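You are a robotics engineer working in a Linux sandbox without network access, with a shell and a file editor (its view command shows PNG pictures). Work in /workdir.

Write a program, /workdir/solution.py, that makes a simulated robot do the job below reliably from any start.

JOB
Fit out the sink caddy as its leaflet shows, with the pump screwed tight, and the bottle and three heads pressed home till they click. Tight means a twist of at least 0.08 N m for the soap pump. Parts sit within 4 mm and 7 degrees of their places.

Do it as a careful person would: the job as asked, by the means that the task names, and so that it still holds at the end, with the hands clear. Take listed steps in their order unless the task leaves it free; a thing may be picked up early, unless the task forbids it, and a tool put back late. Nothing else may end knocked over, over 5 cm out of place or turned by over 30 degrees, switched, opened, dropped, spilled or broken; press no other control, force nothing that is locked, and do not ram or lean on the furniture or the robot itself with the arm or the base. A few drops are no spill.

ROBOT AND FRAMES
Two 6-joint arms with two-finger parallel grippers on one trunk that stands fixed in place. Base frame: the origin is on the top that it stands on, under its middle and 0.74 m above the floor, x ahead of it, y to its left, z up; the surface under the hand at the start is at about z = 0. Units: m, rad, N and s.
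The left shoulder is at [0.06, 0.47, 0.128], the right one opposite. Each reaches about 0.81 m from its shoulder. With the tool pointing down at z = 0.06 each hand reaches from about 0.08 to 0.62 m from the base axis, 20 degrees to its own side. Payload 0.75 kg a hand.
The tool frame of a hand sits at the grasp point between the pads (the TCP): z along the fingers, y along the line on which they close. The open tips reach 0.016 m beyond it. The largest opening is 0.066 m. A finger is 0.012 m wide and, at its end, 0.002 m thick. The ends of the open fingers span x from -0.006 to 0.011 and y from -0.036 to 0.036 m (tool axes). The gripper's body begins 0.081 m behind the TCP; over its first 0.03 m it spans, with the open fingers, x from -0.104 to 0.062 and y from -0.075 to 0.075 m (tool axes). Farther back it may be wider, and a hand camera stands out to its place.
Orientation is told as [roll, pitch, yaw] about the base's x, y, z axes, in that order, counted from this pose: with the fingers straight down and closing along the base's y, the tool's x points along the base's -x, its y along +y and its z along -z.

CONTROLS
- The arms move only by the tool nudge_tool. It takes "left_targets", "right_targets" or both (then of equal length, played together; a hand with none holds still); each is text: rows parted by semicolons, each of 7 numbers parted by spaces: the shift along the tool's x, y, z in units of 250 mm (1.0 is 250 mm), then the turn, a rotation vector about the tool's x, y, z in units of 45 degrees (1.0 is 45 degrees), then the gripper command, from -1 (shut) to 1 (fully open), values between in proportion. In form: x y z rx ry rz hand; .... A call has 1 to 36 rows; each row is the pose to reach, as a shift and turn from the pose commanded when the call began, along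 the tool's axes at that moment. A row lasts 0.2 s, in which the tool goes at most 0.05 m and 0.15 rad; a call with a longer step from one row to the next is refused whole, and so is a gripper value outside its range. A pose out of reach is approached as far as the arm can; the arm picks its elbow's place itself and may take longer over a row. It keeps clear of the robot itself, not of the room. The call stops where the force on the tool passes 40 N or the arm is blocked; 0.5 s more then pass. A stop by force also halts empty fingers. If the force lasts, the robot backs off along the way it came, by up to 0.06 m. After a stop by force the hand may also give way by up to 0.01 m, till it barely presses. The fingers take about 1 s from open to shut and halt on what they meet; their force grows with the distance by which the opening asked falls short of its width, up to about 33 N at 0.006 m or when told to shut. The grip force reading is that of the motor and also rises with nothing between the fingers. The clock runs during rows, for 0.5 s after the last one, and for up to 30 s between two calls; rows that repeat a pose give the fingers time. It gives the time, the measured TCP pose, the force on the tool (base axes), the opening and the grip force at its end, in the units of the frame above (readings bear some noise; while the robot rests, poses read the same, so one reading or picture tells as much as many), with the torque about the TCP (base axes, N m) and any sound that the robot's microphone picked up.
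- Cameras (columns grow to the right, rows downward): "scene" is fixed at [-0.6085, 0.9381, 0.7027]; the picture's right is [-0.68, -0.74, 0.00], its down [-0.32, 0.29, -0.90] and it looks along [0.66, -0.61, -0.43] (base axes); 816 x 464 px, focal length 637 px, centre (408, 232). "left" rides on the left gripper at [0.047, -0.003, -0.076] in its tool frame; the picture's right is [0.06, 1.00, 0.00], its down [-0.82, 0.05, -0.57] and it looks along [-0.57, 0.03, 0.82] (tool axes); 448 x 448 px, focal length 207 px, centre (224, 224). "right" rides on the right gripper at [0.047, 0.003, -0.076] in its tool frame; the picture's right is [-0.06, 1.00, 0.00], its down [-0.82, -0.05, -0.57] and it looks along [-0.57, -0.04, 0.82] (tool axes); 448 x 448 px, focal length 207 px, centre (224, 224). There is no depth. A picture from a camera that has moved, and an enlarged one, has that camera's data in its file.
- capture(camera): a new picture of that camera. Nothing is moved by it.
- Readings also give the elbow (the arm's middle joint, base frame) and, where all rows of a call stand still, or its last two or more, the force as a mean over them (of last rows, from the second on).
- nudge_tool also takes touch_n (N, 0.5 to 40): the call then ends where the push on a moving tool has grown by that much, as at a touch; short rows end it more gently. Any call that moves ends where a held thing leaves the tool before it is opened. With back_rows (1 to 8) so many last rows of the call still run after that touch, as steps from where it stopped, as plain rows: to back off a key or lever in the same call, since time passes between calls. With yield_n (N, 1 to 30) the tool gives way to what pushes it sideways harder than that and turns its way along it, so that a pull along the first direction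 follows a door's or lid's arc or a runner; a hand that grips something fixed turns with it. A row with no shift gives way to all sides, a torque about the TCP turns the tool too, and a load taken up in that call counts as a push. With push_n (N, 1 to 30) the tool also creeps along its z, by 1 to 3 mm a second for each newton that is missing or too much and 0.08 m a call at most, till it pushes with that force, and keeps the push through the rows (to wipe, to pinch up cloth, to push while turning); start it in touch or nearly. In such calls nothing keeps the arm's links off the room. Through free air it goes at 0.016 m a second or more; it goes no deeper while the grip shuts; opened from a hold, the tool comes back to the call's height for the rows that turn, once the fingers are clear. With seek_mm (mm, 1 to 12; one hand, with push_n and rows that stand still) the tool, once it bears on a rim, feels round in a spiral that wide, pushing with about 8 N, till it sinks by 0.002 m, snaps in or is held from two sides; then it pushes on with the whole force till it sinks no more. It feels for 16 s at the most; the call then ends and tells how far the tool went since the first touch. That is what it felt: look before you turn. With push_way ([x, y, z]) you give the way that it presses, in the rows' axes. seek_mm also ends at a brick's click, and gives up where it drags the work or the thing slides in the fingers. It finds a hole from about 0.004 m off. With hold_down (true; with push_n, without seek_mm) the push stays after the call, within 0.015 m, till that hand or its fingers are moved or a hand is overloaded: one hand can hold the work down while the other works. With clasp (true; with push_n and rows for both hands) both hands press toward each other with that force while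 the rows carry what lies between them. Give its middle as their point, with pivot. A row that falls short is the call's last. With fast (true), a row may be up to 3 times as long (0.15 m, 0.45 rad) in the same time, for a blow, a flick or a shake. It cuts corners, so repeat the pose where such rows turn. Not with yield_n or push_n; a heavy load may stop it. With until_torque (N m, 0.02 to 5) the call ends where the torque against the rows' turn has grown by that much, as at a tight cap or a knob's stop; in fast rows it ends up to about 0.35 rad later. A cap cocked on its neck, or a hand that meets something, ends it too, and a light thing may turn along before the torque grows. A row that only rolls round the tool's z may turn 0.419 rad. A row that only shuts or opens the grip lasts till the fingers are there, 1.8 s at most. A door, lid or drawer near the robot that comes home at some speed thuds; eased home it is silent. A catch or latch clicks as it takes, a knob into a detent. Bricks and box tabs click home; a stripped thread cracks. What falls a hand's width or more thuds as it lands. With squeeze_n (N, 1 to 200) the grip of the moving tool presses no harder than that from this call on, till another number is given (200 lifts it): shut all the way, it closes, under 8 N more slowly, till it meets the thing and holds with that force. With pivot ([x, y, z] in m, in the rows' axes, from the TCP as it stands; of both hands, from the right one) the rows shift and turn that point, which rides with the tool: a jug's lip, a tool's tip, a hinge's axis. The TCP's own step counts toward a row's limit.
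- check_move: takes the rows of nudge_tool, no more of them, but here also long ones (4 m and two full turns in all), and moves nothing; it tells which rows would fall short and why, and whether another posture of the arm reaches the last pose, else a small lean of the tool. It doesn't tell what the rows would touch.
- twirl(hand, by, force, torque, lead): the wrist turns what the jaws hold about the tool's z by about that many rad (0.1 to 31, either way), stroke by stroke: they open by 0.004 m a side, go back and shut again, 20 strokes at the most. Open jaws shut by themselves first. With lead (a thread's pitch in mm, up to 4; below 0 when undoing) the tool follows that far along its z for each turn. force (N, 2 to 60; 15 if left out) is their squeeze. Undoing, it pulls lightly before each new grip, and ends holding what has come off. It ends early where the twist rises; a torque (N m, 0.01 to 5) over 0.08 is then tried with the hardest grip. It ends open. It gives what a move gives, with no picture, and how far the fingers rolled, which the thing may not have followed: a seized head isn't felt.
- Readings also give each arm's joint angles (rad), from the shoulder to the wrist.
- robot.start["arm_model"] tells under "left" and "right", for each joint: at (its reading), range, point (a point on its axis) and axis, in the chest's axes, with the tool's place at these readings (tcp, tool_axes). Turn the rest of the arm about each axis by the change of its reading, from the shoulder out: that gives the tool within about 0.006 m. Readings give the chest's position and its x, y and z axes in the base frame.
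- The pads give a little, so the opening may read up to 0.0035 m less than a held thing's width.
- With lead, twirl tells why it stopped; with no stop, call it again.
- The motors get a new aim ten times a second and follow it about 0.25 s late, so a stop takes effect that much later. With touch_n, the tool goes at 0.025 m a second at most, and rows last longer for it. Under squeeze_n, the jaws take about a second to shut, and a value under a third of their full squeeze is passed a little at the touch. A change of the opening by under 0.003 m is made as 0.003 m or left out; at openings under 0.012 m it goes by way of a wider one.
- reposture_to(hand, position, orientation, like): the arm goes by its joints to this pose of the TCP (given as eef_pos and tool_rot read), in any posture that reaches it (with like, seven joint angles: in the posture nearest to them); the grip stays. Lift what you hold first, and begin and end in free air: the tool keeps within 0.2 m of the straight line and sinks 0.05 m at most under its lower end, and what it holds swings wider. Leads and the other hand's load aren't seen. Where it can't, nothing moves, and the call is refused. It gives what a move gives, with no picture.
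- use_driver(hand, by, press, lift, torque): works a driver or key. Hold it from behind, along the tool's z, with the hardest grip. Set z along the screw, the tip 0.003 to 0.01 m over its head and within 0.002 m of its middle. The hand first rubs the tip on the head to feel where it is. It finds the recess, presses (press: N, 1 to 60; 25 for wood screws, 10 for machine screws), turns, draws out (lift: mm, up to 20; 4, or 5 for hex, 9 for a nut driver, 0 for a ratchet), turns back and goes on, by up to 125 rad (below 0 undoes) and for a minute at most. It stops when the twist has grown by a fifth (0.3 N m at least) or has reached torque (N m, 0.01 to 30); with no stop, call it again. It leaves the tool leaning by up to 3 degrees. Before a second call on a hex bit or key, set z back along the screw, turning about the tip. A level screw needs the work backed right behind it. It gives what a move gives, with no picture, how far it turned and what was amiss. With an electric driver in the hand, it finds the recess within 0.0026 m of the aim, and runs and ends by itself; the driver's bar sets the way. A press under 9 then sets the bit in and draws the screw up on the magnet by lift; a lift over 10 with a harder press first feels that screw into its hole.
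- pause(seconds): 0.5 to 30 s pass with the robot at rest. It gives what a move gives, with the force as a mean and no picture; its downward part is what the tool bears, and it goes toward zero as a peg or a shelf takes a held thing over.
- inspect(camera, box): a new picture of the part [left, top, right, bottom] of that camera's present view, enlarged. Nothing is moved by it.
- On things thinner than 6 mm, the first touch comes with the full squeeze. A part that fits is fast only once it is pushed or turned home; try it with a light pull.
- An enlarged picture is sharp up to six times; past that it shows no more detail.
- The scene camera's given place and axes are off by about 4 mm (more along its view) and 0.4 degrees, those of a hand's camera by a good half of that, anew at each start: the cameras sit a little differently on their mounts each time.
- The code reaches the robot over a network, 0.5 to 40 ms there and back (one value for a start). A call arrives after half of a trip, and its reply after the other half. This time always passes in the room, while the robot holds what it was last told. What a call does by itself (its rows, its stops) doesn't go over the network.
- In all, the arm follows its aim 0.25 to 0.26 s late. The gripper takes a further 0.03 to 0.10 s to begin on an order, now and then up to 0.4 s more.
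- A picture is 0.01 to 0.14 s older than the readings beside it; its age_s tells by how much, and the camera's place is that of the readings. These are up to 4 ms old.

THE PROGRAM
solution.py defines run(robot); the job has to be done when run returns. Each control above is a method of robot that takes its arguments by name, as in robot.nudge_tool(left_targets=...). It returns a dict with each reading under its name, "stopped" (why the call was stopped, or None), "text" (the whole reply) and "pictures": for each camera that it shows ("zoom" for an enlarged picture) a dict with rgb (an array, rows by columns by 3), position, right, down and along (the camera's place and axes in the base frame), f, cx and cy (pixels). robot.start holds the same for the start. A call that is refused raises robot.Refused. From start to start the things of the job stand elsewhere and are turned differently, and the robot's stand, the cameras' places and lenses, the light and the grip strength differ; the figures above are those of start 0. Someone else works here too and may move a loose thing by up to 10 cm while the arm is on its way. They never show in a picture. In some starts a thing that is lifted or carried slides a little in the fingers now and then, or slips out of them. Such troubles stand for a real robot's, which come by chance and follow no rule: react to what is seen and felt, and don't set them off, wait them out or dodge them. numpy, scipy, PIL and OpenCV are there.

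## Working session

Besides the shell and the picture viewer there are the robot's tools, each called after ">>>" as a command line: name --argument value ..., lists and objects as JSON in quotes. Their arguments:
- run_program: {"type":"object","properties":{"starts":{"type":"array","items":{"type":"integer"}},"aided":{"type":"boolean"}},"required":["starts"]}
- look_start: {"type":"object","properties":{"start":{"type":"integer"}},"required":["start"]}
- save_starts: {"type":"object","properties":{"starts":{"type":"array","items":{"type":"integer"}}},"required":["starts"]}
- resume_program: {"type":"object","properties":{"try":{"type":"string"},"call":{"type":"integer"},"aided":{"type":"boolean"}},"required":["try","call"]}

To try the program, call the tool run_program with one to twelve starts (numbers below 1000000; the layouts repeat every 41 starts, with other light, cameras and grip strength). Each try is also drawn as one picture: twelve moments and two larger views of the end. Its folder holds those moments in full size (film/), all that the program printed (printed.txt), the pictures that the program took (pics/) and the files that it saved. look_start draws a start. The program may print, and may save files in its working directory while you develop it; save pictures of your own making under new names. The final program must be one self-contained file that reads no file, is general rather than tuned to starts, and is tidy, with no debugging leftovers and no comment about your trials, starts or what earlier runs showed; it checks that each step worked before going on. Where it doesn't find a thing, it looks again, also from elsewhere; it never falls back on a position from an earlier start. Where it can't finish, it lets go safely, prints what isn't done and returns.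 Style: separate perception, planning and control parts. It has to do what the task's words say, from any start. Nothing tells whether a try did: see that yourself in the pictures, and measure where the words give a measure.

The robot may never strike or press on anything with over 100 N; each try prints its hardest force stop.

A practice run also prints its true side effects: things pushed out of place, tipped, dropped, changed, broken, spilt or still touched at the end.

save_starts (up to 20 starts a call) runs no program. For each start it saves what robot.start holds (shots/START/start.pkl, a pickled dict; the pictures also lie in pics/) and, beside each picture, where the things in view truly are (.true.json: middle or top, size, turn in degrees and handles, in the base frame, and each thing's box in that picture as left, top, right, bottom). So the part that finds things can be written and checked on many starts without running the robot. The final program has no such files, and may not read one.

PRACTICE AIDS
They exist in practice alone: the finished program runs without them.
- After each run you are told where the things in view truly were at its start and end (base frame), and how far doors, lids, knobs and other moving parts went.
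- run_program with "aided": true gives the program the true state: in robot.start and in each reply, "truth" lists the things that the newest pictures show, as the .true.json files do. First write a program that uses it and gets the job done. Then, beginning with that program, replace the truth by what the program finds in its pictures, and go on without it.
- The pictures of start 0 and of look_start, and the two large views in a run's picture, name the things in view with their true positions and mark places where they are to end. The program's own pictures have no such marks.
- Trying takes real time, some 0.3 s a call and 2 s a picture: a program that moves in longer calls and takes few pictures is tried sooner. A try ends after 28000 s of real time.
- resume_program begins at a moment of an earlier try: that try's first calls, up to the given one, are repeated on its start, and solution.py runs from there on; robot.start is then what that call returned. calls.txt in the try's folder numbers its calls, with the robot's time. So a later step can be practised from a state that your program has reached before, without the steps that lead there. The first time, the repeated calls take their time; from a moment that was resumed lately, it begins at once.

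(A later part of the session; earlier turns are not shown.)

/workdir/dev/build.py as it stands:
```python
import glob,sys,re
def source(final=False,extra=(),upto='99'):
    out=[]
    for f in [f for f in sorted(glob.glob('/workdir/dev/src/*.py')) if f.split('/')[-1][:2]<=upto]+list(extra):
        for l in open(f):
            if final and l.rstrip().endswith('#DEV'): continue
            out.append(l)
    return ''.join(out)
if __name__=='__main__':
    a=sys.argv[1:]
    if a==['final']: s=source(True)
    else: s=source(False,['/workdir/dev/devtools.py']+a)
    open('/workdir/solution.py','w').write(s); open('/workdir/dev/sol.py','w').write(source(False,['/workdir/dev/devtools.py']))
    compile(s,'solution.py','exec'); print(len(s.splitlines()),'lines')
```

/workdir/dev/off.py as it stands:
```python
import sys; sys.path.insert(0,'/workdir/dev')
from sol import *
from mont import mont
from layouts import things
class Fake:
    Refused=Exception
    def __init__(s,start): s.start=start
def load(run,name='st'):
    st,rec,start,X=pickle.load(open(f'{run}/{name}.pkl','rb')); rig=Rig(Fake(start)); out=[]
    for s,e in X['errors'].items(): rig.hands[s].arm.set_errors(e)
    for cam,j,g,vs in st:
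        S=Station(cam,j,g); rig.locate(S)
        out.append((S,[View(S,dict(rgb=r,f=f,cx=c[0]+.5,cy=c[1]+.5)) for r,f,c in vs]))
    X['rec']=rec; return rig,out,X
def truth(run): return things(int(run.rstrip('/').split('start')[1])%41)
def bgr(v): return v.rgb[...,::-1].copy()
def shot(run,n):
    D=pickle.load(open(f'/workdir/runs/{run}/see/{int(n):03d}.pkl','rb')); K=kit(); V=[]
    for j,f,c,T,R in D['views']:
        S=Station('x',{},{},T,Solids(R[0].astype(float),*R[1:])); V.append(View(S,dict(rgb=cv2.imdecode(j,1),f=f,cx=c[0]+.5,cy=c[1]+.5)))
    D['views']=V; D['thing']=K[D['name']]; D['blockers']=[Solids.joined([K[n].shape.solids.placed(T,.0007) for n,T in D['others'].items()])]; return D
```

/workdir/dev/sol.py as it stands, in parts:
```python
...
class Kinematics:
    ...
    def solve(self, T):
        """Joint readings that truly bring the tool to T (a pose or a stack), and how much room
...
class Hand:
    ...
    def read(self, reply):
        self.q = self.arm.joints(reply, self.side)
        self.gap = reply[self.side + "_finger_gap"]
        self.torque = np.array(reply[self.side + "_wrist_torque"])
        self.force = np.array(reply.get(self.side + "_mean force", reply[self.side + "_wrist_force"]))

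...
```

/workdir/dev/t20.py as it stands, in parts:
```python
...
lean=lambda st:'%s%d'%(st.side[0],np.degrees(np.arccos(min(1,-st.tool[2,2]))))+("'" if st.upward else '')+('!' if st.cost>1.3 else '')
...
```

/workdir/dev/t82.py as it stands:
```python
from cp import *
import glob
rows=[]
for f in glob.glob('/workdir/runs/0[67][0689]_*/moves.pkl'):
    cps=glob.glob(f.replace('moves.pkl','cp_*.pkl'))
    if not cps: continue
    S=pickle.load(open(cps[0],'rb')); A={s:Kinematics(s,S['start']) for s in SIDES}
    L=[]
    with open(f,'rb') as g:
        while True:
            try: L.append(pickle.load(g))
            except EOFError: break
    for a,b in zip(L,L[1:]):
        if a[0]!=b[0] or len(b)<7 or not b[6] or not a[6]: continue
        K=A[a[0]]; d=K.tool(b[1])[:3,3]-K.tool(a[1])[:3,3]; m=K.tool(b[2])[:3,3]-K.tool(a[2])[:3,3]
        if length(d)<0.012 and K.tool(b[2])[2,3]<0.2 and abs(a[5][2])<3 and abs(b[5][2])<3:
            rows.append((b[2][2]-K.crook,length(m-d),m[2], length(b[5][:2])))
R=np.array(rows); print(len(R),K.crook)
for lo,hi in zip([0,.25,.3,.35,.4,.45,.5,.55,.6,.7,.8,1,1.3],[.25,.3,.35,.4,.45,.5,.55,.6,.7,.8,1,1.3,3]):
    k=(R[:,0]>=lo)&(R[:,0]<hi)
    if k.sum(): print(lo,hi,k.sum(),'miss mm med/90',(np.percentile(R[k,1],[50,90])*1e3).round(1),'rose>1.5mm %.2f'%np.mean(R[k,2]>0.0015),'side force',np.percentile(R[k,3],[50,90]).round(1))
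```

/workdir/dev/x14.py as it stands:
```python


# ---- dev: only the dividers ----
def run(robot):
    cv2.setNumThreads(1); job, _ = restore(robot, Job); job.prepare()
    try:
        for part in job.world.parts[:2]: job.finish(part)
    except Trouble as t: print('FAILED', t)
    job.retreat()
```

```bash
cd /workdir; cat dev/src/70_control.py; sed -i 's/    S=pickle.load(open(cps\[0\],.rb.)); A=/    try: S=pickle.load(open(max(cps,key=os.path.getsize),"rb"))\n    except Exception: continue\n    A=/; s/^import glob/import glob,os/' dev/t82.py; cd dev; timeout 500 python3 t82.py
```

```text
# ======================================================================================
# Control: the two arms, their grippers and the cameras
# ======================================================================================

DEADBAND = np.array([0.8, 0.8, 1, 2, 2, 4]) * 1e-3
STIFFNESS = np.array([50, 285, 265, 25, 55, 15])
RESISTANCE = 10.0


@dataclass
class Load:
    """A part in a hand: the hold by which it was taken, its pose in the tool frame, the opening at
    which it was taken, the sideways correction of the aim while it is pushed and whether it has
    been heard to click in this grip."""
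    part: Thing
    hold: Hold
    pose: np.ndarray
    gap: float
    trim: np.ndarray = 0.0
    clicked: bool = False

    @cached_property
    def shape(self):
        """The part's shape in the grip, where foam is as narrow as the fingers stand."""
        shape, across = self.part.shape, np.abs(self.hold.tool[:3, 1])
        return shape.scaled(1 - across * (1 - self.gap / self.hold.width)) if self.part.kind.soft else shape

    def update(self, pose):
        """Notes how the part sits in the fingers; if it has swung far, it is now in another hold."""
        self.pose = pose
        if angle_between(pose[2, :3], self.hold.tool[:3, 2]) > 10 * DEG:
            LOG("   swung", round(angle_between(pose[2, :3], self.hold.tool[:3, 2]) / DEG))  #DEV
            self.hold = Hold(inverse(pose), self.hold.width)


class Hand:
    """One arm with its gripper: its last readings and what it was last told (aim, as joint
    angles). adrift means that the robot has changed that command by itself."""

    def __init__(self, side, start):
        self.side, self.arm = side, Kinematics(side, start)
        self.opening = 1.0
        self.load = None
        self.aim = None
        self.adrift = False
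        self.read(start)

    def read(self, reply):
        self.q = self.arm.joints(reply, self.side)
        self.gap = reply[self.side + "_finger_gap"]
        self.torque = np.array(reply[self.side + "_wrist_torque"])
        self.force = np.array(reply.get(self.side + "_mean force", reply[self.side + "_wrist_force"]))

    @property
    def tool(self):
        return self.arm.tool(self.q)

    def holds(self):
        """Whether the fingers still stand about as they did when they took their load."""
        return self.load is not None and self.gap > 0.6 * self.load.gap


class Rig:
    """The robot's controls in terms of joint paths, true poses and views. clicks counts the
    latches that were heard to take, and pops those that were heard to let go."""

    def __init__(self, robot):
        self.robot = robot
        self.hands = {side: Hand(side, robot.start) for side in SIDES}
        self.pictures = {name: (p["f"], np.array([p["cx"], p["cy"]]), np.array(p["rgb"].shape[1::-1]))
                         for name, p in robot.start["pictures"].items()}
        self.scene_pose = camera_pose(robot.start["pictures"]["scene"])
        self.clicks = self.pops = 0

    def other(self, hand):
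        return self.hands[SIDES[1 - SIDES.index(hand.side)]]

    def call(self, control, **arguments):
        try:
            reply = getattr(self.robot, control)(**arguments)
        except self.robot.Refused as refusal:
            raise Trouble(f"{control} was refused: {refusal}") from None
        if "left_eef_pos" in reply:
            for hand in self.hands.values():
                hand.read(reply)
        heard = str(reply.get("heard"))
        self.clicks += heard.count("snap") + heard.count("click")
        self.pops += heard.count("pop")
        return reply

    def doubt_aims(self):
        """After a stop the robot may have changed the command of either arm."""
        for hand in self.hands.values():
            hand.adrift = True

    def set_aim(self, hand, q):
        """Makes the arm's command known exactly by stating it anew."""
        T = hand.arm.told_tool(q)
        R = (T @ DOWNWARD)[:3, :3]
        angles = [np.arctan2(R[2, 1], R[2, 2]), -np.arcsin(R[2, 0]), np.arctan2(R[1, 0], R[0, 0])]
        self.call("reposture_to", hand=hand.side, position=T[:3, 3].tolist(),
                  orientation=[float(a) for a in angles], like=np.insert(q, 2, 0).tolist())
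        hand.aim, hand.adrift = q, False

    def rows(self, hand, aims):
        """The rows for as many of the aims (joint angles) as one call can take."""
        steps = inverse(hand.arm.told_tool(hand.aim)) @ hand.arm.told_tool(aims[:36])
        turns = np.array([vector_of(T[:3, :3]) for T in steps])
        count = 1 + np.argmax(np.r_[length(turns[:-1]) > 2.4, True])
        return [" ".join(f"{value:.6f}" for value in (*(T[:3, 3] / 0.25), *(turn / (45 * DEG)), hand.opening))
                for T, turn in zip(steps[:count], turns)]

    def send(self, hand, aims, **options):
        """Plays one row for each of the aims; returns the last reply."""
        while len(aims):
            rows = self.rows(hand, aims)
            reply = self.call("nudge_tool", **{hand.side + "_targets": "; ".join(rows)}, **options)
            if reply["stopped"] or any("out of reach" in key for key in reply):
                hand.aim, hand.adrift = hand.q, True
                raise Trouble(reply["stopped"] or "the arm fell short of a pose")
            hand.aim, aims = aims[len(rows) - 1], aims[len(rows):]
        MOVE(hand, reply)  #DEV
        return reply

    def check_reach(self, hand, T):
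        q = hand.arm.reach(T[None], hand.q, 1.2)[0]
        rows = self.rows(hand, np.linspace(hand.aim, q - hand.arm.droop(q)[0], 8)[1:])
        if "fall short" in self.call("check_move", **{hand.side + "_targets": "; ".join(rows)})["text"]:
            raise OutOfReach("the arm cannot go all the way to the part")

    def grip(self, hand, gap, squeeze=200):
        hand.opening = 2 * gap / OPEN - 1
        self.send(hand, hand.aim[None], squeeze_n=squeeze)

    def pinch(self, hand, soft):
        """Shuts the fingers: hard, or lightly and with time for foam to give."""
        for _ in range(6 if soft else 1):
            gap = hand.gap
            self.grip(hand, 0, 8 if soft else 200)
            if abs(gap - hand.gap) < 0.5 * MM:
                break

    def slide(self, hand, *poses, speed=0.08, **options):
        """Takes the tool straight to each of the poses in turn."""
        way = []
        for start, end in zip((hand.tool, *poses), poses):
            twist = twist_between(start, end)
            shares = np.linspace(0, 1, int(length(twist[:3]) / (4 * MM) + length(twist[3:]) / 0.03) + 2)
            way += [nudged(start, share * twist) for share in shares]
        self.follow(hand, hand.arm.reach(np.array(way), hand.q), speed, **options)

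    def ease(self, hand, T, rounds=1, tolerance=0.6 * MM):
        """Corrects the command by the joints' misses, allowing for their friction, till the
        tool is at T or something resists. Returns the tool's miss."""
        q = hand.arm.reach(T[None], hand.q)[0]
        sag, lag = hand.arm.droop(q)
        for _ in range(rounds):
            away, miss = hand.tool[:3, 3] - T[:3, 3], q - hand.q
            distance = length(away)
            if distance < tolerance and np.abs(miss).max() < 0.012 or hand.force @ unit(away) > RESISTANCE:
                break
            leaning = np.clip((hand.aim - hand.q + sag) / lag, -1, 1)
            change = (np.abs(miss) > DEADBAND) * (miss + 0.8 * lag * (np.sign(miss) - leaning))
            count = int(distance / (6 * MM) + np.abs(miss).max() / 0.05) + 3
            self.send(hand, np.linspace(hand.aim, hand.aim + change, count)[1:])
        return hand.tool[:3, 3] - T[:3, 3]

    def bear(self, hand, T, point, forces, roll=0.0):
        """Aims the tool at T and, one row each, bears on the point with the forces (N), while
        the wrist rolls on by so much."""
        q = hand.arm.reach(T[None], hand.q)[0]
        sag, lag = hand.arm.droop(q)
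        J = hand.arm.jacobian(q, point)
        sinking = np.clip(np.linalg.solve(J, [0, 0, -1, 0, 0, 0]), -1, 1)
        aims = q - sag + 0.6 * lag * sinking + forces @ J[:3] / STIFFNESS
        aims[:, 5] += np.linspace(0, roll, len(aims))
        ramp = np.linspace(hand.aim, aims[0], int(np.abs(aims[0] - hand.aim).max() / 0.03) + 1, endpoint=False)[1:]
        self.send(hand, np.vstack([ramp, aims]))

    def follow(self, hand, path, speed=0.22, rest=1, **options):
        """Goes along a dense path of joint angles, easing in and out."""
        sag, lag = hand.arm.droop(path)
        ahead = np.zeros_like(path)
        for k in range(1, len(path)):
            ahead[k] = np.clip(ahead[k - 1] + (path[k] - path[k - 1]) / 0.01, -1, 1)
        aims = densely([hand.aim, *(path - sag + 0.8 * lag * ahead)[1:]], 0.05)
        tools = hand.arm.told_tool(aims)
        turns = length(np.diff(tools[:, :3, :3], axis=0).reshape(-1, 9)) / np.sqrt(2)
        rows = np.r_[0, np.cumsum(np.maximum.reduce([
            length(np.diff(tools[:, :3, 3], axis=0)) / (0.2 * speed), turns / min(0.135, 1.2 * speed),
            np.abs(np.diff(aims, axis=0)).max(1) / 0.2]) + 1e-9)]
        count = int(rows[-1]) + 3
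        pace = np.minimum(np.minimum(np.arange(count), np.arange(count)[::-1]) * 0.4 + 0.3, 1.0)
        while pace.sum() < rows[-1]:
            pace = np.insert(pace, count // 2, 1.0)
        at = np.r_[np.cumsum(pace) / pace.sum(), np.ones(rest)] * rows[-1]
        return self.send(hand, np.stack([np.interp(at, rows, column) for column in aims.T], -1), **options)

    def station(self, camera):
        station = Station(camera, {s: h.q for s, h in self.hands.items()}, {s: h.gap for s, h in self.hands.items()})
        self.locate(station)
        return station

    def locate(self, station):
        """Works out from the present calibration where the station's camera and the robot were."""
        arms = {side: hand.arm for side, hand in self.hands.items()}
        arm = arms.get(station.camera)
        station.pose = arm.tool(station.joints[station.camera]) @ arm.mount if arm else self.scene_pose
        station.robot = Solids.joined([POLE.solids] + [
            arm_solids(arms[side], station.joints[side], station.gaps[side]) for side in SIDES])

    def picture(self, station, box=None):
        if box is None:
            return View(station, self.call("capture", camera=station.camera)["pictures"][station.camera])
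        return View(station, self.call("inspect", camera=station.camera, box=[int(b) for b in box])["pictures"]["zoom"])

    def close_up(self, station, points):
        """An enlarged picture that holds the points, as far as the camera sees them."""
        focal, centre, size = self.pictures[station.camera]
        local = apply(inverse(station.pose), points)
        pixels = np.clip(centre + focal * local[:, :2] / np.maximum(local[:, 2:], 0.01), 0, size)
        low, high = pixels.min(0), pixels.max(0)
        span = size * np.clip(np.max((high - low + 10) / size), 1 / 6, 1)
        corner = np.clip((low + high - span) / 2, 0, size - span)
        return self.picture(station, np.r_[corner, corner + span])
5815 0.19573325014398016
0.25 0.3 21 miss mm med/90 [2.9 5.6] rose>1.5mm 0.48 side force [5.6 6.2]
0.3 0.35 141 miss mm med/90 [ 3.4 11.1] rose>1.5mm 0.30 side force [3.7 7.1]
0.35 0.4 32 miss mm med/90 [ 3.9 15.2] rose>1.5mm 0.06 side force [4.3 7.6]
0.4 0.45 51 miss mm med/90 [ 3.2 12.4] rose>1.5mm 0.16 side force [3.8 7.8]
0.45 0.5 82 miss mm med/90 [2.8 8.8] rose>1.5mm 0.24 side force [3.3 6.9]
0.5 0.55 77 miss mm med/90 [ 3.2 11.8] rose>1.5mm 0.22 side force [4.4 7. ]
0.55 0.6 177 miss mm med/90 [ 2.7 11. ] rose>1.5mm 0.15 side force [3.6 6.9]
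0.6 0.7 367 miss mm med/90 [2.3 7.6] rose>1.5mm 0.10 side force [2.6 6.4]
0.7 0.8 652 miss mm med/90 [2.  6.2] rose>1.5mm 0.10 side force [2.  5.4]
0.8 1 997 miss mm med/90 [1.6 5.6] rose>1.5mm 0.08 side force [1.7 4.3]
1 1.3 1105 miss mm med/90 [1.6 5.7] rose>1.5mm 0.07 side force [1.3 3.6]
1.3 3 2113 miss mm med/90 [1.4 6.1] rose>1.5mm 0.06 side force [1.1 2.7]
```

```bash
cd /workdir; cat dev/src/45_world.py; cat dev/src/80_explore.py
```

```text
# ======================================================================================
# Perception: the model of the table
# ======================================================================================

SEARCH_ORDER = ("leaflet", "block", "first divider", "second divider", "bottle", "blue pad", "yellow pad",
                "red pad", "cup head", "cup handle", "dish head", "pump", "dish handle", "pump head")


def levelled(T):
    return shift(*T[:2, 3]) @ spin(2, np.arctan2(T[1, 0], T[0, 0]))


def fit_rider(shape, T, views, blockers, reach):
    """Fits a shape that stands loosely in another."""
    guess = Guess(shape, T, certainty(reach / 3, 2 * DEG), shape.centre * [1, 1, 0.3])
    fit([guess], views, narrowing(reach), blockers)
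    return guess


class World:
    """Where the table ends and where each thing is; a thing in a hand or lost has no pose."""

    def __init__(self):
        self.things = kit()
        self.caddy, self.block = self.things["caddy"], self.things["block"]
        self.parts = [thing for thing in self.things.values() if thing.parent]
        self.edges = None

    def present(self, *without):
        return [thing for thing in self.things.values() if thing.pose is not None and thing not in without]

    def loose(self):
        return [part for part in self.parts if part.pose is not None and part.rider_of is None]

    def latching(self, part):
        """The parts up to this one that click home, the most likely to be loose first: what has not
        clicked or stands high, then the bottle, which every twist of the pump works on, then the latest."""
        due = [other for other in self.parts[:self.parts.index(part) + 1] if other.fastening == "click"]
        return sorted(due[:1] + due[:0:-1], key=lambda other: other.fast and self.misfit(other)[0] < 2.5 * MM)

    def layout(self, *without):
        return {thing: thing.pose for thing in self.present(*without)}

    def solids(self, *without):
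        placed = [thing.shape.solids.placed(thing.pose, 0.7 * MM) for thing in self.present(*without)]
        return [Solids.joined(placed)] if placed else []

    def put(self, thing, T):
        """Notes a thing's new pose; what stands in it goes along."""
        for rider in self.present():
            if rider.rider_of is thing and thing.pose is not None:
                self.put(rider, T @ inverse(thing.pose) @ rider.pose)
        thing.pose = T

    def planned(self, part):
        """Where the parts before this one will be when its turn has come."""
        poses = {self.caddy: self.caddy.pose}
        for earlier in self.parts[:self.parts.index(part)]:
            poses[earlier] = poses[earlier.parent] @ earlier.seat
        return poses

    def seat_of(self, part):
        """The part's pose when fitted: on its parent, and turned as the caddy is."""
        seat = part.parent.pose @ part.seat
        ahead = (inverse(seat) @ self.caddy.pose)[:2, 0]
        return seat @ spin(2, np.arctan2(ahead[1], ahead[0]))

    def nearest_seat(self, part, T):
        """Of the part's poses when fitted, the one that is turned most like T."""
        seats = self.seat_of(part) @ part.kind.symmetries
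        return seats[np.argmax(np.trace(inverse(T) @ seats, axis1=1, axis2=2))]

    def misfit(self, part):
        """How far the part is off its seat: upward, sideways and in angle."""
        off = inverse(self.nearest_seat(part, part.pose)) @ part.pose
        away = apply(off, part.shape.centre) - part.shape.centre
        angle = angle_between(off[:3, 2], UP) if part.kind.turns == ROUND else length(vector_of(off[:3, :3]))
        return away[2], length(away[:2]), angle

    def sits_right(self, part):
        """Whether the part is on its seat. What has clicked cannot be far off, however it looks."""
        height, aside, angle = self.misfit(part)
        slack = 1.0 if not part.fastening else 2.0 if part.fastening == "click" else 1.5
        return (part.fast or not part.fastening) and abs(height) < 2 * MM * slack \
            and aside < 3.2 * MM * slack and angle < 5.5 * DEG * slack

    def ready_to_fasten(self, part):
        """Whether the part stands so near its seat that it can be clicked or screwed home."""
        height, aside, angle = self.misfit(part)
        return bool(part.fastening) and height < 9 * MM and aside < 6 * MM and angle < 10 * DEG

    def refine(self, thing, views, blockers, reach):
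        """A guess of the thing's pose near the known one."""
        method = fit_rider if thing.rider_of else fit_freely if thing.perched else refit
        return method(thing.shape, thing.pose, views, blockers, reach)

    def find_over_seat(self, part, views, blockers):
        """The best guess of a part that stands anywhere between its seat and its entry. A pad may
        also lean, with its foot on the rim."""
        sunk = self.misfit(part)[0]
        seated = fit_rider(part.shape, self.nearest_seat(part, part.pose), views, blockers, 4 * MM)
        best = fit_rider(part.shape, part.pose, views, blockers, 5 * MM)
        starts = [(fit_freely, self.seat_of(part) @ shift(-way * 9 * MM, 0, 30 * MM) @ spin(1, way * 21 * DEG))
                  for way in (-1, 1) if part.kind.soft]
        starts += [(fit_rider, raised(part.pose, rise - sunk)) for rise in np.arange(0, part.entry + 4 * MM, 7 * MM)]
        for method, T in starts:
            if max(best.support, seated.support) < 0.8:
                best = max(best, method(part.shape, T, views, blockers, 7 * MM), key=lambda guess: guess.support)
        return best if best.support > seated.support + 0.03 else seated

    def confirm(self, thing, scan):
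        """Whether the scan shows the thing about where it was; refines its pose."""
        views, blockers = scan.showing(thing), self.solids(thing)
        if thing.parent and thing.rider_of is thing.parent:
            guess = self.find_over_seat(thing, views, blockers)
        else:
            guess = self.refine(thing, views, blockers, 5 * MM)
        there = guess.support > 0.6 or guess.support > 0.45 and scan.likeness(thing, guess.pose) > 0.5
        LOG("   confirm", thing.name, round(guess.support, 2), round(guess.seen, 2), round(scan.likeness(thing, guess.pose), 2))  #DEV
        if there:
            self.put(thing, guess.pose)
        return there

    def follow_caddy(self, scan, overviews):
        """Finds the caddy anew, near where it was."""
        last = self.caddy.pose
        yaws = np.arctan2(last[1, 0], last[0, 0]) + np.arange(-12, 13) * 4 * DEG
        matches = [match_caddy(views[0], last[:2, 3], (0.13, 0.13), yaws) for views in overviews]
        for merit, near in sorted(matches, key=lambda match: -match[0])[:5]:
            if merit > 0.05:
                self.put(self.caddy, near)
                if self.confirm(self.caddy, scan):
                    return
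        self.put(self.caddy, last)
        raise Trouble("the caddy was not found again")

    def found_in(self, thing, carrier, T, scan):
        thing.pose, thing.rider_of = T, carrier
        if not self.confirm(thing, scan):
            thing.pose = thing.rider_of = None
        return thing.pose is not None

    def hunt(self, thing, scan):
        """Looks for a thing in any pose, around where it was lost and around the caddy."""
        known = [(other.shape, other.pose) for other in self.present()]
        for point in (thing.last, *apply(self.caddy.pose, np.array([[-0.08, 0, 0], [0.08, 0, 0]]))):
            if thing.pose is None and scan.facing(point, 0):
                thing.pose = Hunt(scan, np.r_[point[:2], RIM], known, self.solids()).find(thing)
        thing.perched = thing.pose is not None

    def seek(self, thing, scan, thorough):
        """Looks for a thing in the packing block, if it came in it, on the table and, if it is its
        turn, in its seat and, if thorough, anywhere."""
        thing.rider_of, thing.perched = None, False
        if thing.packed is None or self.block.pose is None \
                or not self.found_in(thing, self.block, self.block.pose @ thing.packed, scan):
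            thing.pose, thing.sought = scan.search(thing, self.edges, self.solids()), True
        if thing.pose is None and thing is next(part for part in self.parts if not part.fitted):
            seated = self.found_in(thing, thing.parent, self.seat_of(thing), scan)
            if not seated and thorough and thing.last is not None:
                self.hunt(thing, scan)
        if thing.pose is not None:
            thing.fast &= thing.rider_of is thing.parent
            scan.explain(thing.shape, thing.pose)
        LOG("   seek", thing.name, None if thing.pose is None else apply(thing.pose, thing.shape.centre) * 1e3)  #DEV

    def scan_of(self, overviews):
        """The scan of these overviews, in which the caddy has been found."""
        scan = Scan([view for group in overviews for view in group[1:]])
        self.edges = self.edges or scan.table_edges()
        scan.confine(self.edges)
        if not self.confirm(self.caddy, scan):
            self.follow_caddy(scan, overviews)
        return scan

    def review(self, overviews):
        """Counts those parts as not fitted that now stand high in their seats or lie on the table."""
        scan = self.scan_of(overviews)
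        for thing in self.present():
            scan.explain(thing.shape, thing.pose)
        for part in self.parts:
            guess = self.find_over_seat(part, scan.showing(part), self.solids(part))
            T = guess.pose if guess.support > 0.6 else scan.search(part, self.edges, self.solids())
            LOG("   review", part.name, round(guess.support, 2), None if T is None else (T - part.pose)[:3, 3] * 1e3)  #DEV
            if T is not None and (guess.support <= 0.6 or T[2, 3] > part.pose[2, 3] + 4 * MM):
                self.put(part, T)
                part.rider_of = part.parent if guess.support > 0.6 else None
                part.fitted = False
                part.fast &= part.fastening == "screw" and part.rider_of is not None

    def take_stock(self, overviews, held, thorough):
        """Confirms what was known and searches for the rest. Returns what was not found; that
        stays in the model where it was last seen."""
        scan = self.scan_of(overviews)
        loose = [thing for thing in map(self.things.get, SEARCH_ORDER) if not thing.fitted and thing not in held]
        lost = {thing: (thing.pose, thing.rider_of) for thing in loose
                if thing.pose is None or not self.confirm(thing, scan)}
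        for thing in lost:
            if thing.pose is not None:
                thing.pose, thing.last = None, apply(thing.pose, thing.shape.centre)
        for thing in self.present():
            scan.explain(thing.shape, thing.pose)
        for thing in lost:
            self.seek(thing, scan, thorough)
        missing = [thing for thing in lost if thing.pose is None]
        for thing in missing:
            thing.pose, thing.rider_of = lost[thing]
        return missing


# ======================================================================================
# Control: moving about and looking
# ======================================================================================

class Explorer:
    """Moves the arms through free space and keeps the model of the table up to date."""

    def __init__(self, robot):
        self.rig, self.world = Rig(robot), World()
        self.hands = list(self.rig.hands.values())
        self.surveys = 0
        self.remap()

    def carrier(self):
        return next((hand for hand in self.hands if hand.load), None)

    def loads(self, *without):
        return [hand.load.part.shape.solids.placed(hand.tool @ hand.load.pose, 0.7 * MM)
                for hand in self.hands if hand.load and hand.load.part not in without]

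    def blockers(self, *without):
        return self.world.solids(*without) + self.loads(*without)

    def terrain_with(self, *layouts):
        """The terrain of the layouts (thing: pose or None) taken together."""
        placed = [(POLE, np.eye(4))] + [(FOOT_GUARD, hand.arm.base) for hand in self.hands]
        placed += [(thing.shape, T) for layout in layouts for thing, T in layout.items() if T is not None]
        return Terrain(placed, self.world.edges)

    def remap(self):
        self.terrain = self.terrain_with(self.world.layout())

    def space(self, hand):
        other = self.rig.other(hand)
        load = hand.load and (hand.load.part.shape, hand.load.pose)
        return Space(hand.arm, self.terrain, arm_balls(other.arm, other.q), max(hand.gap, 0), load)

    def go(self, hand, q):
        if hand.adrift:
            self.rig.set_aim(hand, hand.q - hand.arm.droop(hand.q)[0])
        if travel(q - hand.q) > 0.03:
            self.rig.follow(hand, self.space(hand).path(hand.q, q))

    def go_to(self, hand, T):
        self.go(hand, hand.arm.reach(T[None])[0])

    def reached(self, hand, q):
        """Like go, for a posture that can be done without."""
        try:
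            self.go(hand, q)
        except Trouble:
            LOG("   not reached:", sys.exc_info()[1])  #DEV
            return False
        return True

    def rise(self):
        for hand in self.hands:
            self.rig.set_aim(hand, lifted(hand.q, 0.03))
            self.rig.follow(hand, densely([hand.q, lifted(hand.q, 0.25)], 0.02))
        for hand in self.hands:
            self.go(hand, PARKED)

    def station(self, hand):
        """The hand's camera as it stands; what the hands hold counts as part of the robot."""
        station = self.rig.station(hand.side)
        station.robot = Solids.joined([station.robot, *self.loads()])
        return station

    def survey(self, hand, variant):
        """Overviews of this arm's half of the table: per station a plain and two enlarged ones."""
        sign = 1 if hand.side == "left" else -1
        found = []
        for x, y in ((0.1, 0.42), (0.31, 0.42), (0.52, 0.42), (0.52, 0.14), (0.31, 0.14), (0.1, 0.14)):
            point = np.array([x + 0.05 * np.sin(2 * variant), sign * (y - 0.045 * (variant % 3)), 0.02])
            q, cameras = viewpoints(self.space(hand), point, (0.36, 0.42), np.array([0, 12, 24, 34]) * DEG)
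            cost = 0.15 * travel(q - hand.q) + angle_between(cameras[:, :3, 3] - point, UP) \
                + 2 * np.abs(cameras[:, variant % 2, 0])
            if len(q) and self.reached(hand, q[np.argmin(cost)]):
                station = self.station(hand)
                found.append([self.rig.picture(station, box) for box in (None, (0, 0, 236, 236), (212, 0, 448, 236))])
        self.go(hand, PARKED)
        return found

    def study_caddy(self, hand, caddy, sightings, taken):
        """Views the caddy in widely different postures; returns its pose after calibrating."""
        arms = {h.side: h.arm for h in self.hands}
        top = apply(caddy, RIM * UP)
        q, cameras = viewpoints(self.space(hand), top, (0.22, 0.32, 0.44), np.array([0, 20, 38, 50]) * DEG)
        worth = (0.6 + 0.4 * np.abs(cameras[:, :3, 0] @ caddy[:3, 0])) / length(cameras[:, :3, 3] - top) ** 0.3
        chosen = [q[np.argmax(worth)]]
        while len(chosen) < 11:
            chosen.append(q[np.argmax(travel(q[:, None] - chosen).min(1) * worth)])
        while chosen:
            index = np.argmin(travel(np.array(chosen) - hand.q)) if len(chosen) < 11 else 0
            if not self.reached(hand, chosen.pop(index)):
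                continue
            station = self.rig.station(hand.side)
            known = sum(s.side == hand.side for s in sightings) >= 2
            outline = apply(caddy, CADDY.points * [1.1, 1.3, 1])
            views = [self.rig.close_up(station, outline) if known else self.rig.picture(station)]
            KEPT.append(views)  #DEV
            taken.append(views)
            sighting = locate_on_caddy(views, caddy, known)
            if sighting:
                sightings.append(sighting)
                caddy = calibrate(arms, sightings, caddy)[0]
        self.go(hand, PARKED)
        return caddy

    def overviews(self):
        """Overviews of the whole table, from other viewpoints each time."""
        self.surveys += 1
        return [views for hand in self.hands for views in self.survey(hand, self.surveys - 1)]

    def close_looks(self):
        """Views of each half of the caddy from two sides: per station a plain and an enlarged one."""
        found, eyes = [], {}
        for hand in self.hands:
            for x in (-0.06, 0.06):
                half = self.world.caddy.pose @ shift(x)
                waist = apply(half, ring(0.07, 0.07, 0.036, count=12))
                outline = apply(half, np.vstack([ring(z, 0.1, 0.06, count=12) for z in (0.02, 0.18)]))
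                with suppress(Trouble):
                    blockers = Solids.joined([POLE.solids, *self.blockers()])
                    self.go(hand, best_view(self.space(hand), hand.q, waist, blockers, eyes.get(x)))
                    station = self.station(hand)
                    found.append([self.rig.picture(station), self.rig.close_up(station, outline)])
                    eyes[x] = station.pose[:3, 3]
            self.go(hand, PARKED)
        return found

    def get_bearings(self):
        """Finds the caddy and calibrates both arms. Returns the overviews."""
        for _ in range(4):
            overviews = self.overviews()
            caddy = find_caddy(overviews)
            if caddy is None:
                continue
            sightings, taken = [], list(overviews)
            for hand in self.hands:
                caddy = self.study_caddy(hand, caddy, sightings, taken)
            for reaches in ([5, 3, 2, 1.5], [2.5, 1.5, 1.2]):
                for views in taken:
                    self.rig.locate(views[0].station)
                sightings = [s for s in (sight_caddy(views, caddy, np.array(reaches) * MM) for views in taken) if s]
                caddy, misses = calibrate({h.side: h.arm for h in self.hands}, sightings, caddy)
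            LOG("calibration", [sum(s.side == side for s in sightings) for side in SIDES], misses.round(1))  #DEV
            if all(sum(s.side == side and miss < 7 for s, miss in zip(sightings, misses)) >= 8 for side in SIDES):
                for views in overviews:
                    self.rig.locate(views[0].station)
                self.world.caddy.pose = caddy
                return overviews
            for hand in self.hands:
                hand.arm.set_errors(np.zeros(18))
        raise Trouble("the caddy was not found")

    def take_stock(self, overviews):
        """Updates the model from these overviews, and from further ones if something is missing."""
        held = [hand.load.part for hand in self.hands if hand.load]
        missing = self.world.take_stock(overviews, held, False)
        dump(self.rig, overviews, "st%d.pkl" % self.surveys, caddy=self.world.caddy.pose)  #DEV
        self.remap()
        if missing:
            more = self.overviews() + self.close_looks()
            dump(self.rig, overviews + more, "more%d.pkl" % self.surveys, caddy=self.world.caddy.pose)  #DEV
            self.world.take_stock(overviews + more, held, True)
            self.remap()
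```

```bash
cd /workdir; cat dev/planall.sh; cat dev/t20.py; cat dev/chain.py; cat dev/cp.py; cat dev/src/15_parts.py
```

```text
cd /workdir
(FLIP=0 python3 dev/t20.py $(seq 0 40) > /tmp/a.txt 2>&1 & FLIP=1 python3 dev/t20.py $(seq 0 40) > /tmp/b.txt 2>&1; wait)
for f in a b; do echo $f; grep -i "error" /tmp/$f.txt; grep FAIL /tmp/$f.txt | awk -F'|' '{split($1,a," "); printf "%s:",a[1]; for(i=1;i<=NF;i++) if($i~/FAIL/) printf " [%d]%s",i,$i; print ""}'; done
from off import *
import sol
sol.LOG=lambda *a:None
def setup(s,flip=None):
    start=pickle.load(open(f'/workdir/shots/{s}/start.pkl','rb')); job=Job(Counted(Fake(start))); W=job.world; P=true_poses(things(s)); rng=np.random.default_rng(s)
    W.edges=Edges(-0.07,float(os.environ.get("FAR",0.68)),-0.66,0.7)
    for n,T in P.items():
        if n in('pump','bottle','cup head') and (rng.random()<.5 if flip is None else flip): c=apply(T,W.things[n].shape.centre); T=shift(*c)@spin(2,np.pi)@shift(*-c)@T
        W.things[n].pose=T
        if 'divider' in n: W.things[n].rider_of=W.block
    for h in job.hands: h.q=PARKED
    return job
lean=lambda st:'%s%d'%(st.side[0],np.degrees(np.arccos(min(1,-st.tool[2,2]))))+("'" if st.upward else '')+('!' if st.cost>1.3 else '')
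def sim(s,flip=None,until=None):
    job=setup(s,flip); W=job.world; out=[]; t0=time.time()
    if W.caddy.pose is None: return print(s,'no caddy')
    for p in W.loose():
        o=job.in_the_way(p)
        if o:
            later=job.route(o,W.layout(o),W.planned(o)); now=job.route(o,W.layout(o))
            try: i,st=later.aside(now.options,now.starts.cost[0]); o.pose=st.place; print(s,'ASIDE',o.name,'for',p.name,lean(now.starts.stance(0,i)),lean(st))
            except Trouble: print(s,'ASIDE FAIL',o.name)
    for p in W.parts:
        if p.name==until: return job
        seat=W.seat_of(p); txt=''
        if p.pose is None: p.pose=seat; out.append('?'); continue
        try:
            held=None
            for k in range(8):
                if held is None: st=job.route(p).from_rest(); txt+=lean(st); held=(st.side,st.hold); p.pose=p.rider_of=None
                what,st=job.route(p).from_hand(*held)
                if what=='seat': txt+='>'+lean(st); break
                if what=='table': txt+='>'+lean(st)+'_'; p.pose=st.place; held=None
                else: txt+='>'+lean(st[0])+'='+lean(st[1]); held=(st[1].side,st[1].hold)
            p.pose=seat; p.rider_of=p.parent
            if p.name=='pump': txt+=' T'; txt+=lean(job.route(p).for_turning())
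        except Trouble as e: txt+='FAIL'
        p.pose=seat; p.rider_of=p.parent; out.append(txt)
    print(s,'%.0fs'%(time.time()-t0),' | '.join(out),flush=True)
if __name__=='__main__':
    fl={'0':False,'1':True}.get(os.environ.get('FLIP'))
    for s in map(int,sys.argv[1:]): sim(s,fl)
from cp import *
import time
def show(s): return '%s lean %d slant %.2f cost %.2f w %d at %s'%(s.side,round(np.degrees(np.arccos(-s.tool[2,2]))),s.tool[2,1],s.cost,s.hold.width*1e3,(s.tool[:3,3]*1e3).round())
def chain(J,p,quiet=False):
    keep=p.pose,p.rider_of; say=(lambda *a:0) if quiet else print; n=0
    try:
      for _ in range(6):
        t=time.time(); s=J.route(p).from_rest(); say('  pick',show(s),round(time.time()-t,1)); side,hold=s.side,s.hold; p.pose=p.rider_of=None; n+=1
        for _ in range(3):
            t=time.time(); purpose,s=J.route(p).from_hand(side,hold)
            if purpose!='hand': break
            say('  hand',show(s[0]),show(s[1]),round(time.time()-t,1)); side,hold=s[1].side,s[1].hold; n+=1
        say('  ',purpose,show(s),round(s.place[2,2],1),round(time.time()-t,1))
        if purpose=='seat': break
        p.pose=s.place
      else: n=0
    except Trouble as e: say('  FAIL',e); n=0
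    p.pose,p.rider_of=keep; return n
sol.LOG=lambda *a:0
if __name__=='__main__':
  for a in sys.argv[1:]:
    run,n,name=a.split(':'); J=job(run,int(n)); p=J.world.things[name]; print(a,(apply(p.pose,p.shape.centre)*1e3).round(),p.pose[:3,2].round(2)); R=J.route(p)
    print('   starts',[(s[0],round(np.degrees(np.arccos(-h.tool[2,2])))) for (s,h),c in zip(R.options,R.starts.cost[0]) if np.isfinite(c)],'finishes',np.isfinite(R.finishes.cost).sum()); chain(J,p)
from off import *
import sol
sol.LOG=lambda *a: print(*a)
def job(run,n):
    S=pickle.load(open(f'/workdir/runs/{run}/cp_{n}.pkl','rb')); J=Job(Fake(S['start'])); load_state(J,S); return J


@dataclass(eq=False)
class Hold:
    """A way to grip a part: the tool's pose in the part's frame and the width between the pads."""
    tool: np.ndarray
    width: float
    cost: float = 0.0

    @property
    def gap(self):
        return min(self.width + 12 * MM, OPEN)


def holds(height, back, width, leans, headings=(0,), cost=0.0, aside=0, frame=np.eye(4)):
    """Holds aimed at a point of the z axis of the frame (the part's own if left out), or aside (mm)
    of it, leaning about the closing line by each of the leans (degrees) either way. back (mm) keeps
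    the TCP short of that point."""
    return [Hold(frame @ spin(2, heading * DEG) @ shift(np.sign(lean) * aside * MM, 0, height * MM)
                 @ spin(1, lean * DEG) @ DOWNWARD @ shift(z=-back * MM), width * MM, cost)
            for heading in headings for lean in sorted({*leans, *(-a for a in leans)})]


def pushes(height, gap, headings=(0,)):
    """Holds in which the fingertips, this far apart (mm), stand just over a face at this height."""
    return holds(height, 19, gap - 12, (0, 15, 30), headings)


def lying(height, side=0):
    """The rest of a part whose axis lies level at this height (mm)."""
    return shift(z=height * MM) @ spin(1, np.pi / 2) @ spin(2, side * DEG)


def upturned(height):
    """The rest of a part of this height (mm) that stands on its head."""
    return shift(z=height * MM) @ spin(1, np.pi)


@dataclass(eq=False)
class Kind:
    """What is known about a sort of thing. turns: how often it looks the same in a full turn
    about its z. rests: its usual poses on a table; it may be set down in the first `stable` of them.
    spills: further poses, after a fall and on the way back from one.
    mouth: the height of the rim with which it meets its parent last. telltale: a piece that tells
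    which way round it stands."""
    shape: Shape
    turns: int = 1
    rests: tuple = (np.eye(4),)
    holds: list = ()
    stable: int = 1
    reversible: bool = False
    soft: bool = False
    mouth: float = 0.0
    pushes: list = ()
    telltale: Shape = None
    spills: tuple = ()

    @cached_property
    def symmetries(self):
        turned = spin(2, np.arange(self.turns) * 2 * np.pi / self.turns)
        over = shift(*self.shape.centre) @ spin(1, np.pi) @ shift(*-self.shape.centre)
        return np.concatenate([turned, turned @ over]) if self.reversible else turned

    @property
    def flat(self):
        """Whether it is a thin plate, with its faces across its x."""
        return np.ptp(self.shape.points[:, 0]) < 6 * MM

    def lip(self, T):
        """The middle of the mouth when it stands at T, whichever way up."""
        return apply(T, UP * (self.mouth if T[2, 2] > -0.5 else 2 * self.shape.centre[2]))

    def repeats(self, T):
        """How often it looks the same in a full turn about the vertical when it rests at T."""
        return self.turns if abs(T[2, 2]) > 0.9 else 1 + self.reversible


ROUND = 24
STANDING = np.eye(4)
ASIDE = [shift(z=10.35 * MM) @ spin(2, turn * DEG) @ spin(0, np.pi / 2) for turn in (-12, 192)]
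LEANS = (0, 15, 30, 42, 54, 70, 90)


def handle_kind(shape, neck):
    return Kind(shape, ROUND, (STANDING,), holds(neck, 0, 17, LEANS[:5]) + holds(neck - 6, 8, 17, LEANS[3:], cost=0.2)
                + holds(25, 6, 26, (90, 115), cost=0.5), spills=(lying(12.85),))


KINDS = {
    "caddy": Kind(CADDY),
    "block": Kind(BLOCK, telltale=TOWER),
    "leaflet": Kind(LEAFLET),
    "divider": Kind(DIVIDER, 2, (lying(1.9),),
                    holds(50, 8.5, 4, LEANS[:4], (90,)) + holds(28, 32, 4, (42, 54), (90,), 0.3)
                    + holds(28, 28, 4, (70, 90), (90,), 0.3) + holds(49, 8.5, 4, (1, 15, 30, 42, 54), (90,), 0.2, 20)
                    + holds(0, 18, 56, (0, 12), (90, 270), frame=shift(z=28 * MM) @ spin(1, np.pi / 2)),
                    stable=0, reversible=True, spills=(STANDING, lying(34.4, 90))),
    "bottle": Kind(BOTTLE, 4, (STANDING, lying(26.8)),
                   holds(61, 3, 54, LEANS) + holds(41, 8, 54, (90,), cost=0.2)
                   + holds(22, 3, 54, (90, 110, 126), cost=0.3),
                   stable=2, pushes=pushes(81.8, 34) + pushes(81.8, 46, (45,)), telltale=NECK),
    "pump": Kind(PUMP, ROUND, (lying(17),),
                 holds(73, 9, 34, LEANS) + holds(51, 4, 6, (90, 115), cost=0.4) + holds(91, 6, 16, (90,), cost=0.4),
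                 mouth=62 * MM),
    "pump head": Kind(PUMP_HEAD, 1, (STANDING,),
                      holds(14, 6, 26, LEANS[:4], (0, 25, 155, 180, 205, 335))
                      + holds(14, 12, 53, (42, 48), (78, 102, 258, 282), 0.8, frame=shift(13.5 * MM))
                      + holds(11, 12.5, 53, (132, 138), (78, 102, 258, 282), 0.8, frame=shift(13.5 * MM))
                      + holds(10.35, 10, 26, (180, 160), (0, 180), 0.8)
                      + holds(0, 8, 21, (0, 20), (0,), 0.8, frame=ASIDE[0])
                      + holds(0, 8, 21, (0, 20), (0,), 0.8, frame=ASIDE[1]),
                      pushes=pushes(20.7, 12, range(0, 360, 45)),
                      spills=(lying(12.9, 78), lying(12.9, -78), upturned(20.7))),
    "dish handle": handle_kind(DISH_HANDLE, 73),
    "cup handle": handle_kind(CUP_HANDLE, 84),
    "dish head": Kind(DISH_HEAD, ROUND, (STANDING,), holds(24, 6, 42, (*LEANS, 126, 138, 180)),
                      pushes=pushes(43.3, 12), spills=(lying(21), upturned(43.3))),
    "cup head": Kind(CUP_HEAD, ROUND, (STANDING, lying(20)),
                     holds(38, 3, 40, LEANS) + holds(32, 10, 40, (90,), cost=0.2)
                     + holds(8, 8, 30, (90, 110, 135), cost=0.4),
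                     stable=2, pushes=pushes(60, 12), spills=(upturned(60),)),
    "pad": Kind(PAD, 2, (STANDING, lying(12.4), lying(27.6, 90)),
                holds(68, 10, 55, (7, 22, *LEANS)) + holds(74, 10, 55, (0, 7, 12, 18, 24), cost=0.2)
                + holds(42.5, 10, 55, (70, 90), cost=0.1) + holds(68, 6, 25, LEANS[3:], (90,), 0.5),
                stable=2, reversible=True, soft=True),
}


@dataclass(eq=False)
class Thing:
    """A thing on the table. paints names, for each piece of its shape, the main colour and then
    lesser ones. A part has a seat: its pose on its parent once fitted; entry is how far above the
    seat it first meets anything. rider_of is the thing that it now stands in or on, and packed its
    pose in the packing block for as long as it is there. fast: it has clicked or is screwed tight.
    sought: it has been searched for before, so it may have fallen since; last: about where it was
    lost; perched: it has fallen onto or against other things."""
    name: str
    kind: Kind
    paints: tuple
    parent: "Thing" = None
    seat: np.ndarray = None
    entry: float = 0.0
    fastening: str = None
    pose: np.ndarray = None
    rider_of: "Thing" = None
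    packed: np.ndarray = None
    fast: bool = False
    fitted: bool = False
    sought: bool = False
    last: np.ndarray = None
    perched: bool = False

    @property
    def shape(self):
        return self.kind.shape

    @property
    def guided(self):
        """Whether the walls of the caddy guide it on its way in."""
        return self.parent.name == "caddy" and not self.kind.soft

    @property
    def rims(self):
        """The heights above its seat at which it has to pass an opening, from the top down."""
        last = RIM - FLOOR * MM if self.kind.soft else self.entry - self.kind.mouth
        return sorted({self.entry, last}, reverse=True)

    @property
    def depth(self):
        """How far it has to be lifted straight up to come free."""
        return 8 * MM + (self.entry if self.rider_of is self.parent else 20 * MM * bool(self.rider_of or self.perched))


def kit():
    """The caddy, block and leaflet, then the parts in the leaflet's order."""
    things = {name: Thing(name, KINDS[name], tuple(paints.split(","))) for name, paints in (
        ("caddy", "white black"),
        ("leaflet", "white tan black red pink orange yellow blue sky"),
        ("block", "tan white, tan"))}

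    def add(name, kind, paints, parent, x, z, entry, fastening=None):
        things[name] = Thing(name, KINDS[kind], tuple(paints.split(",")), things[parent],
                             shift(x * MM, 0, z * MM), entry * MM, fastening)

    for name, x, packed in zip(("first divider", "second divider"), SLOT_X, (0, -45)):
        add(name, "divider", "white", "caddy", x, FLOOR, 42 - FLOOR)
        things[name].packed = shift(packed * MM, 0, 4 * MM)
    add("bottle", "bottle", "orange white tan black, orange", "caddy", BOTTLE_X, FLOOR, 42 - FLOOR, "click")
    add("pump", "pump", "white, black, black, white", "bottle", 0, 21, 75, "screw")
    add("pump head", "pump head", "black", "pump", 0, 92, 12, "click")
    add("dish handle", "dish handle", "white", "caddy", HOLE_X[0], FLOOR, 42 - FLOOR)
    add("cup handle", "cup handle", "pink", "caddy", HOLE_X[1], FLOOR, 42 - FLOOR)
    add("dish head", "dish head", "white, white, sky white blue black", "dish handle", 0, 95, 12, "click")
    add("cup head", "cup head", "pink", "cup handle", 0, 115, 12, "click")
    for colour, x in zip(("blue", "yellow", "red"), PAD_X):
        add(colour + " pad", "pad", colour + " white" + {"blue": " sky", "yellow": " tan", "red": ""}[colour],
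            "caddy", x, FLOOR, 56)
    return things
```

```bash
cd /workdir; python3 - <<'E'
import re
s=open('dev/t20.py').read()
s=s.replace("if what=='seat': txt+='>'+lean(st); break","if what=='seat':\n                    K=job.rig.hands[st.side].arm; b=K.solve(st.tool)[0][2]-K.crook; txt+='>'+lean(st)+('(%.2f)'%b if b<0.62 else ''); break")
open('dev/t20.py','w').write(s)
E
python3 dev/build.py dev/x14.py; time (FLIP=0 python3 dev/t20.py $(seq 0 20) > /tmp/a.txt 2>&1 & FLIP=0 python3 dev/t20.py $(seq 21 40) > /tmp/b.txt 2>&1; wait); cat /tmp/a.txt /tmp/b.txt
```

```text
3226 lines
Still running in the background as job /tmp/bash_jobs.1000/2c09e831434d (pid 17923).
```

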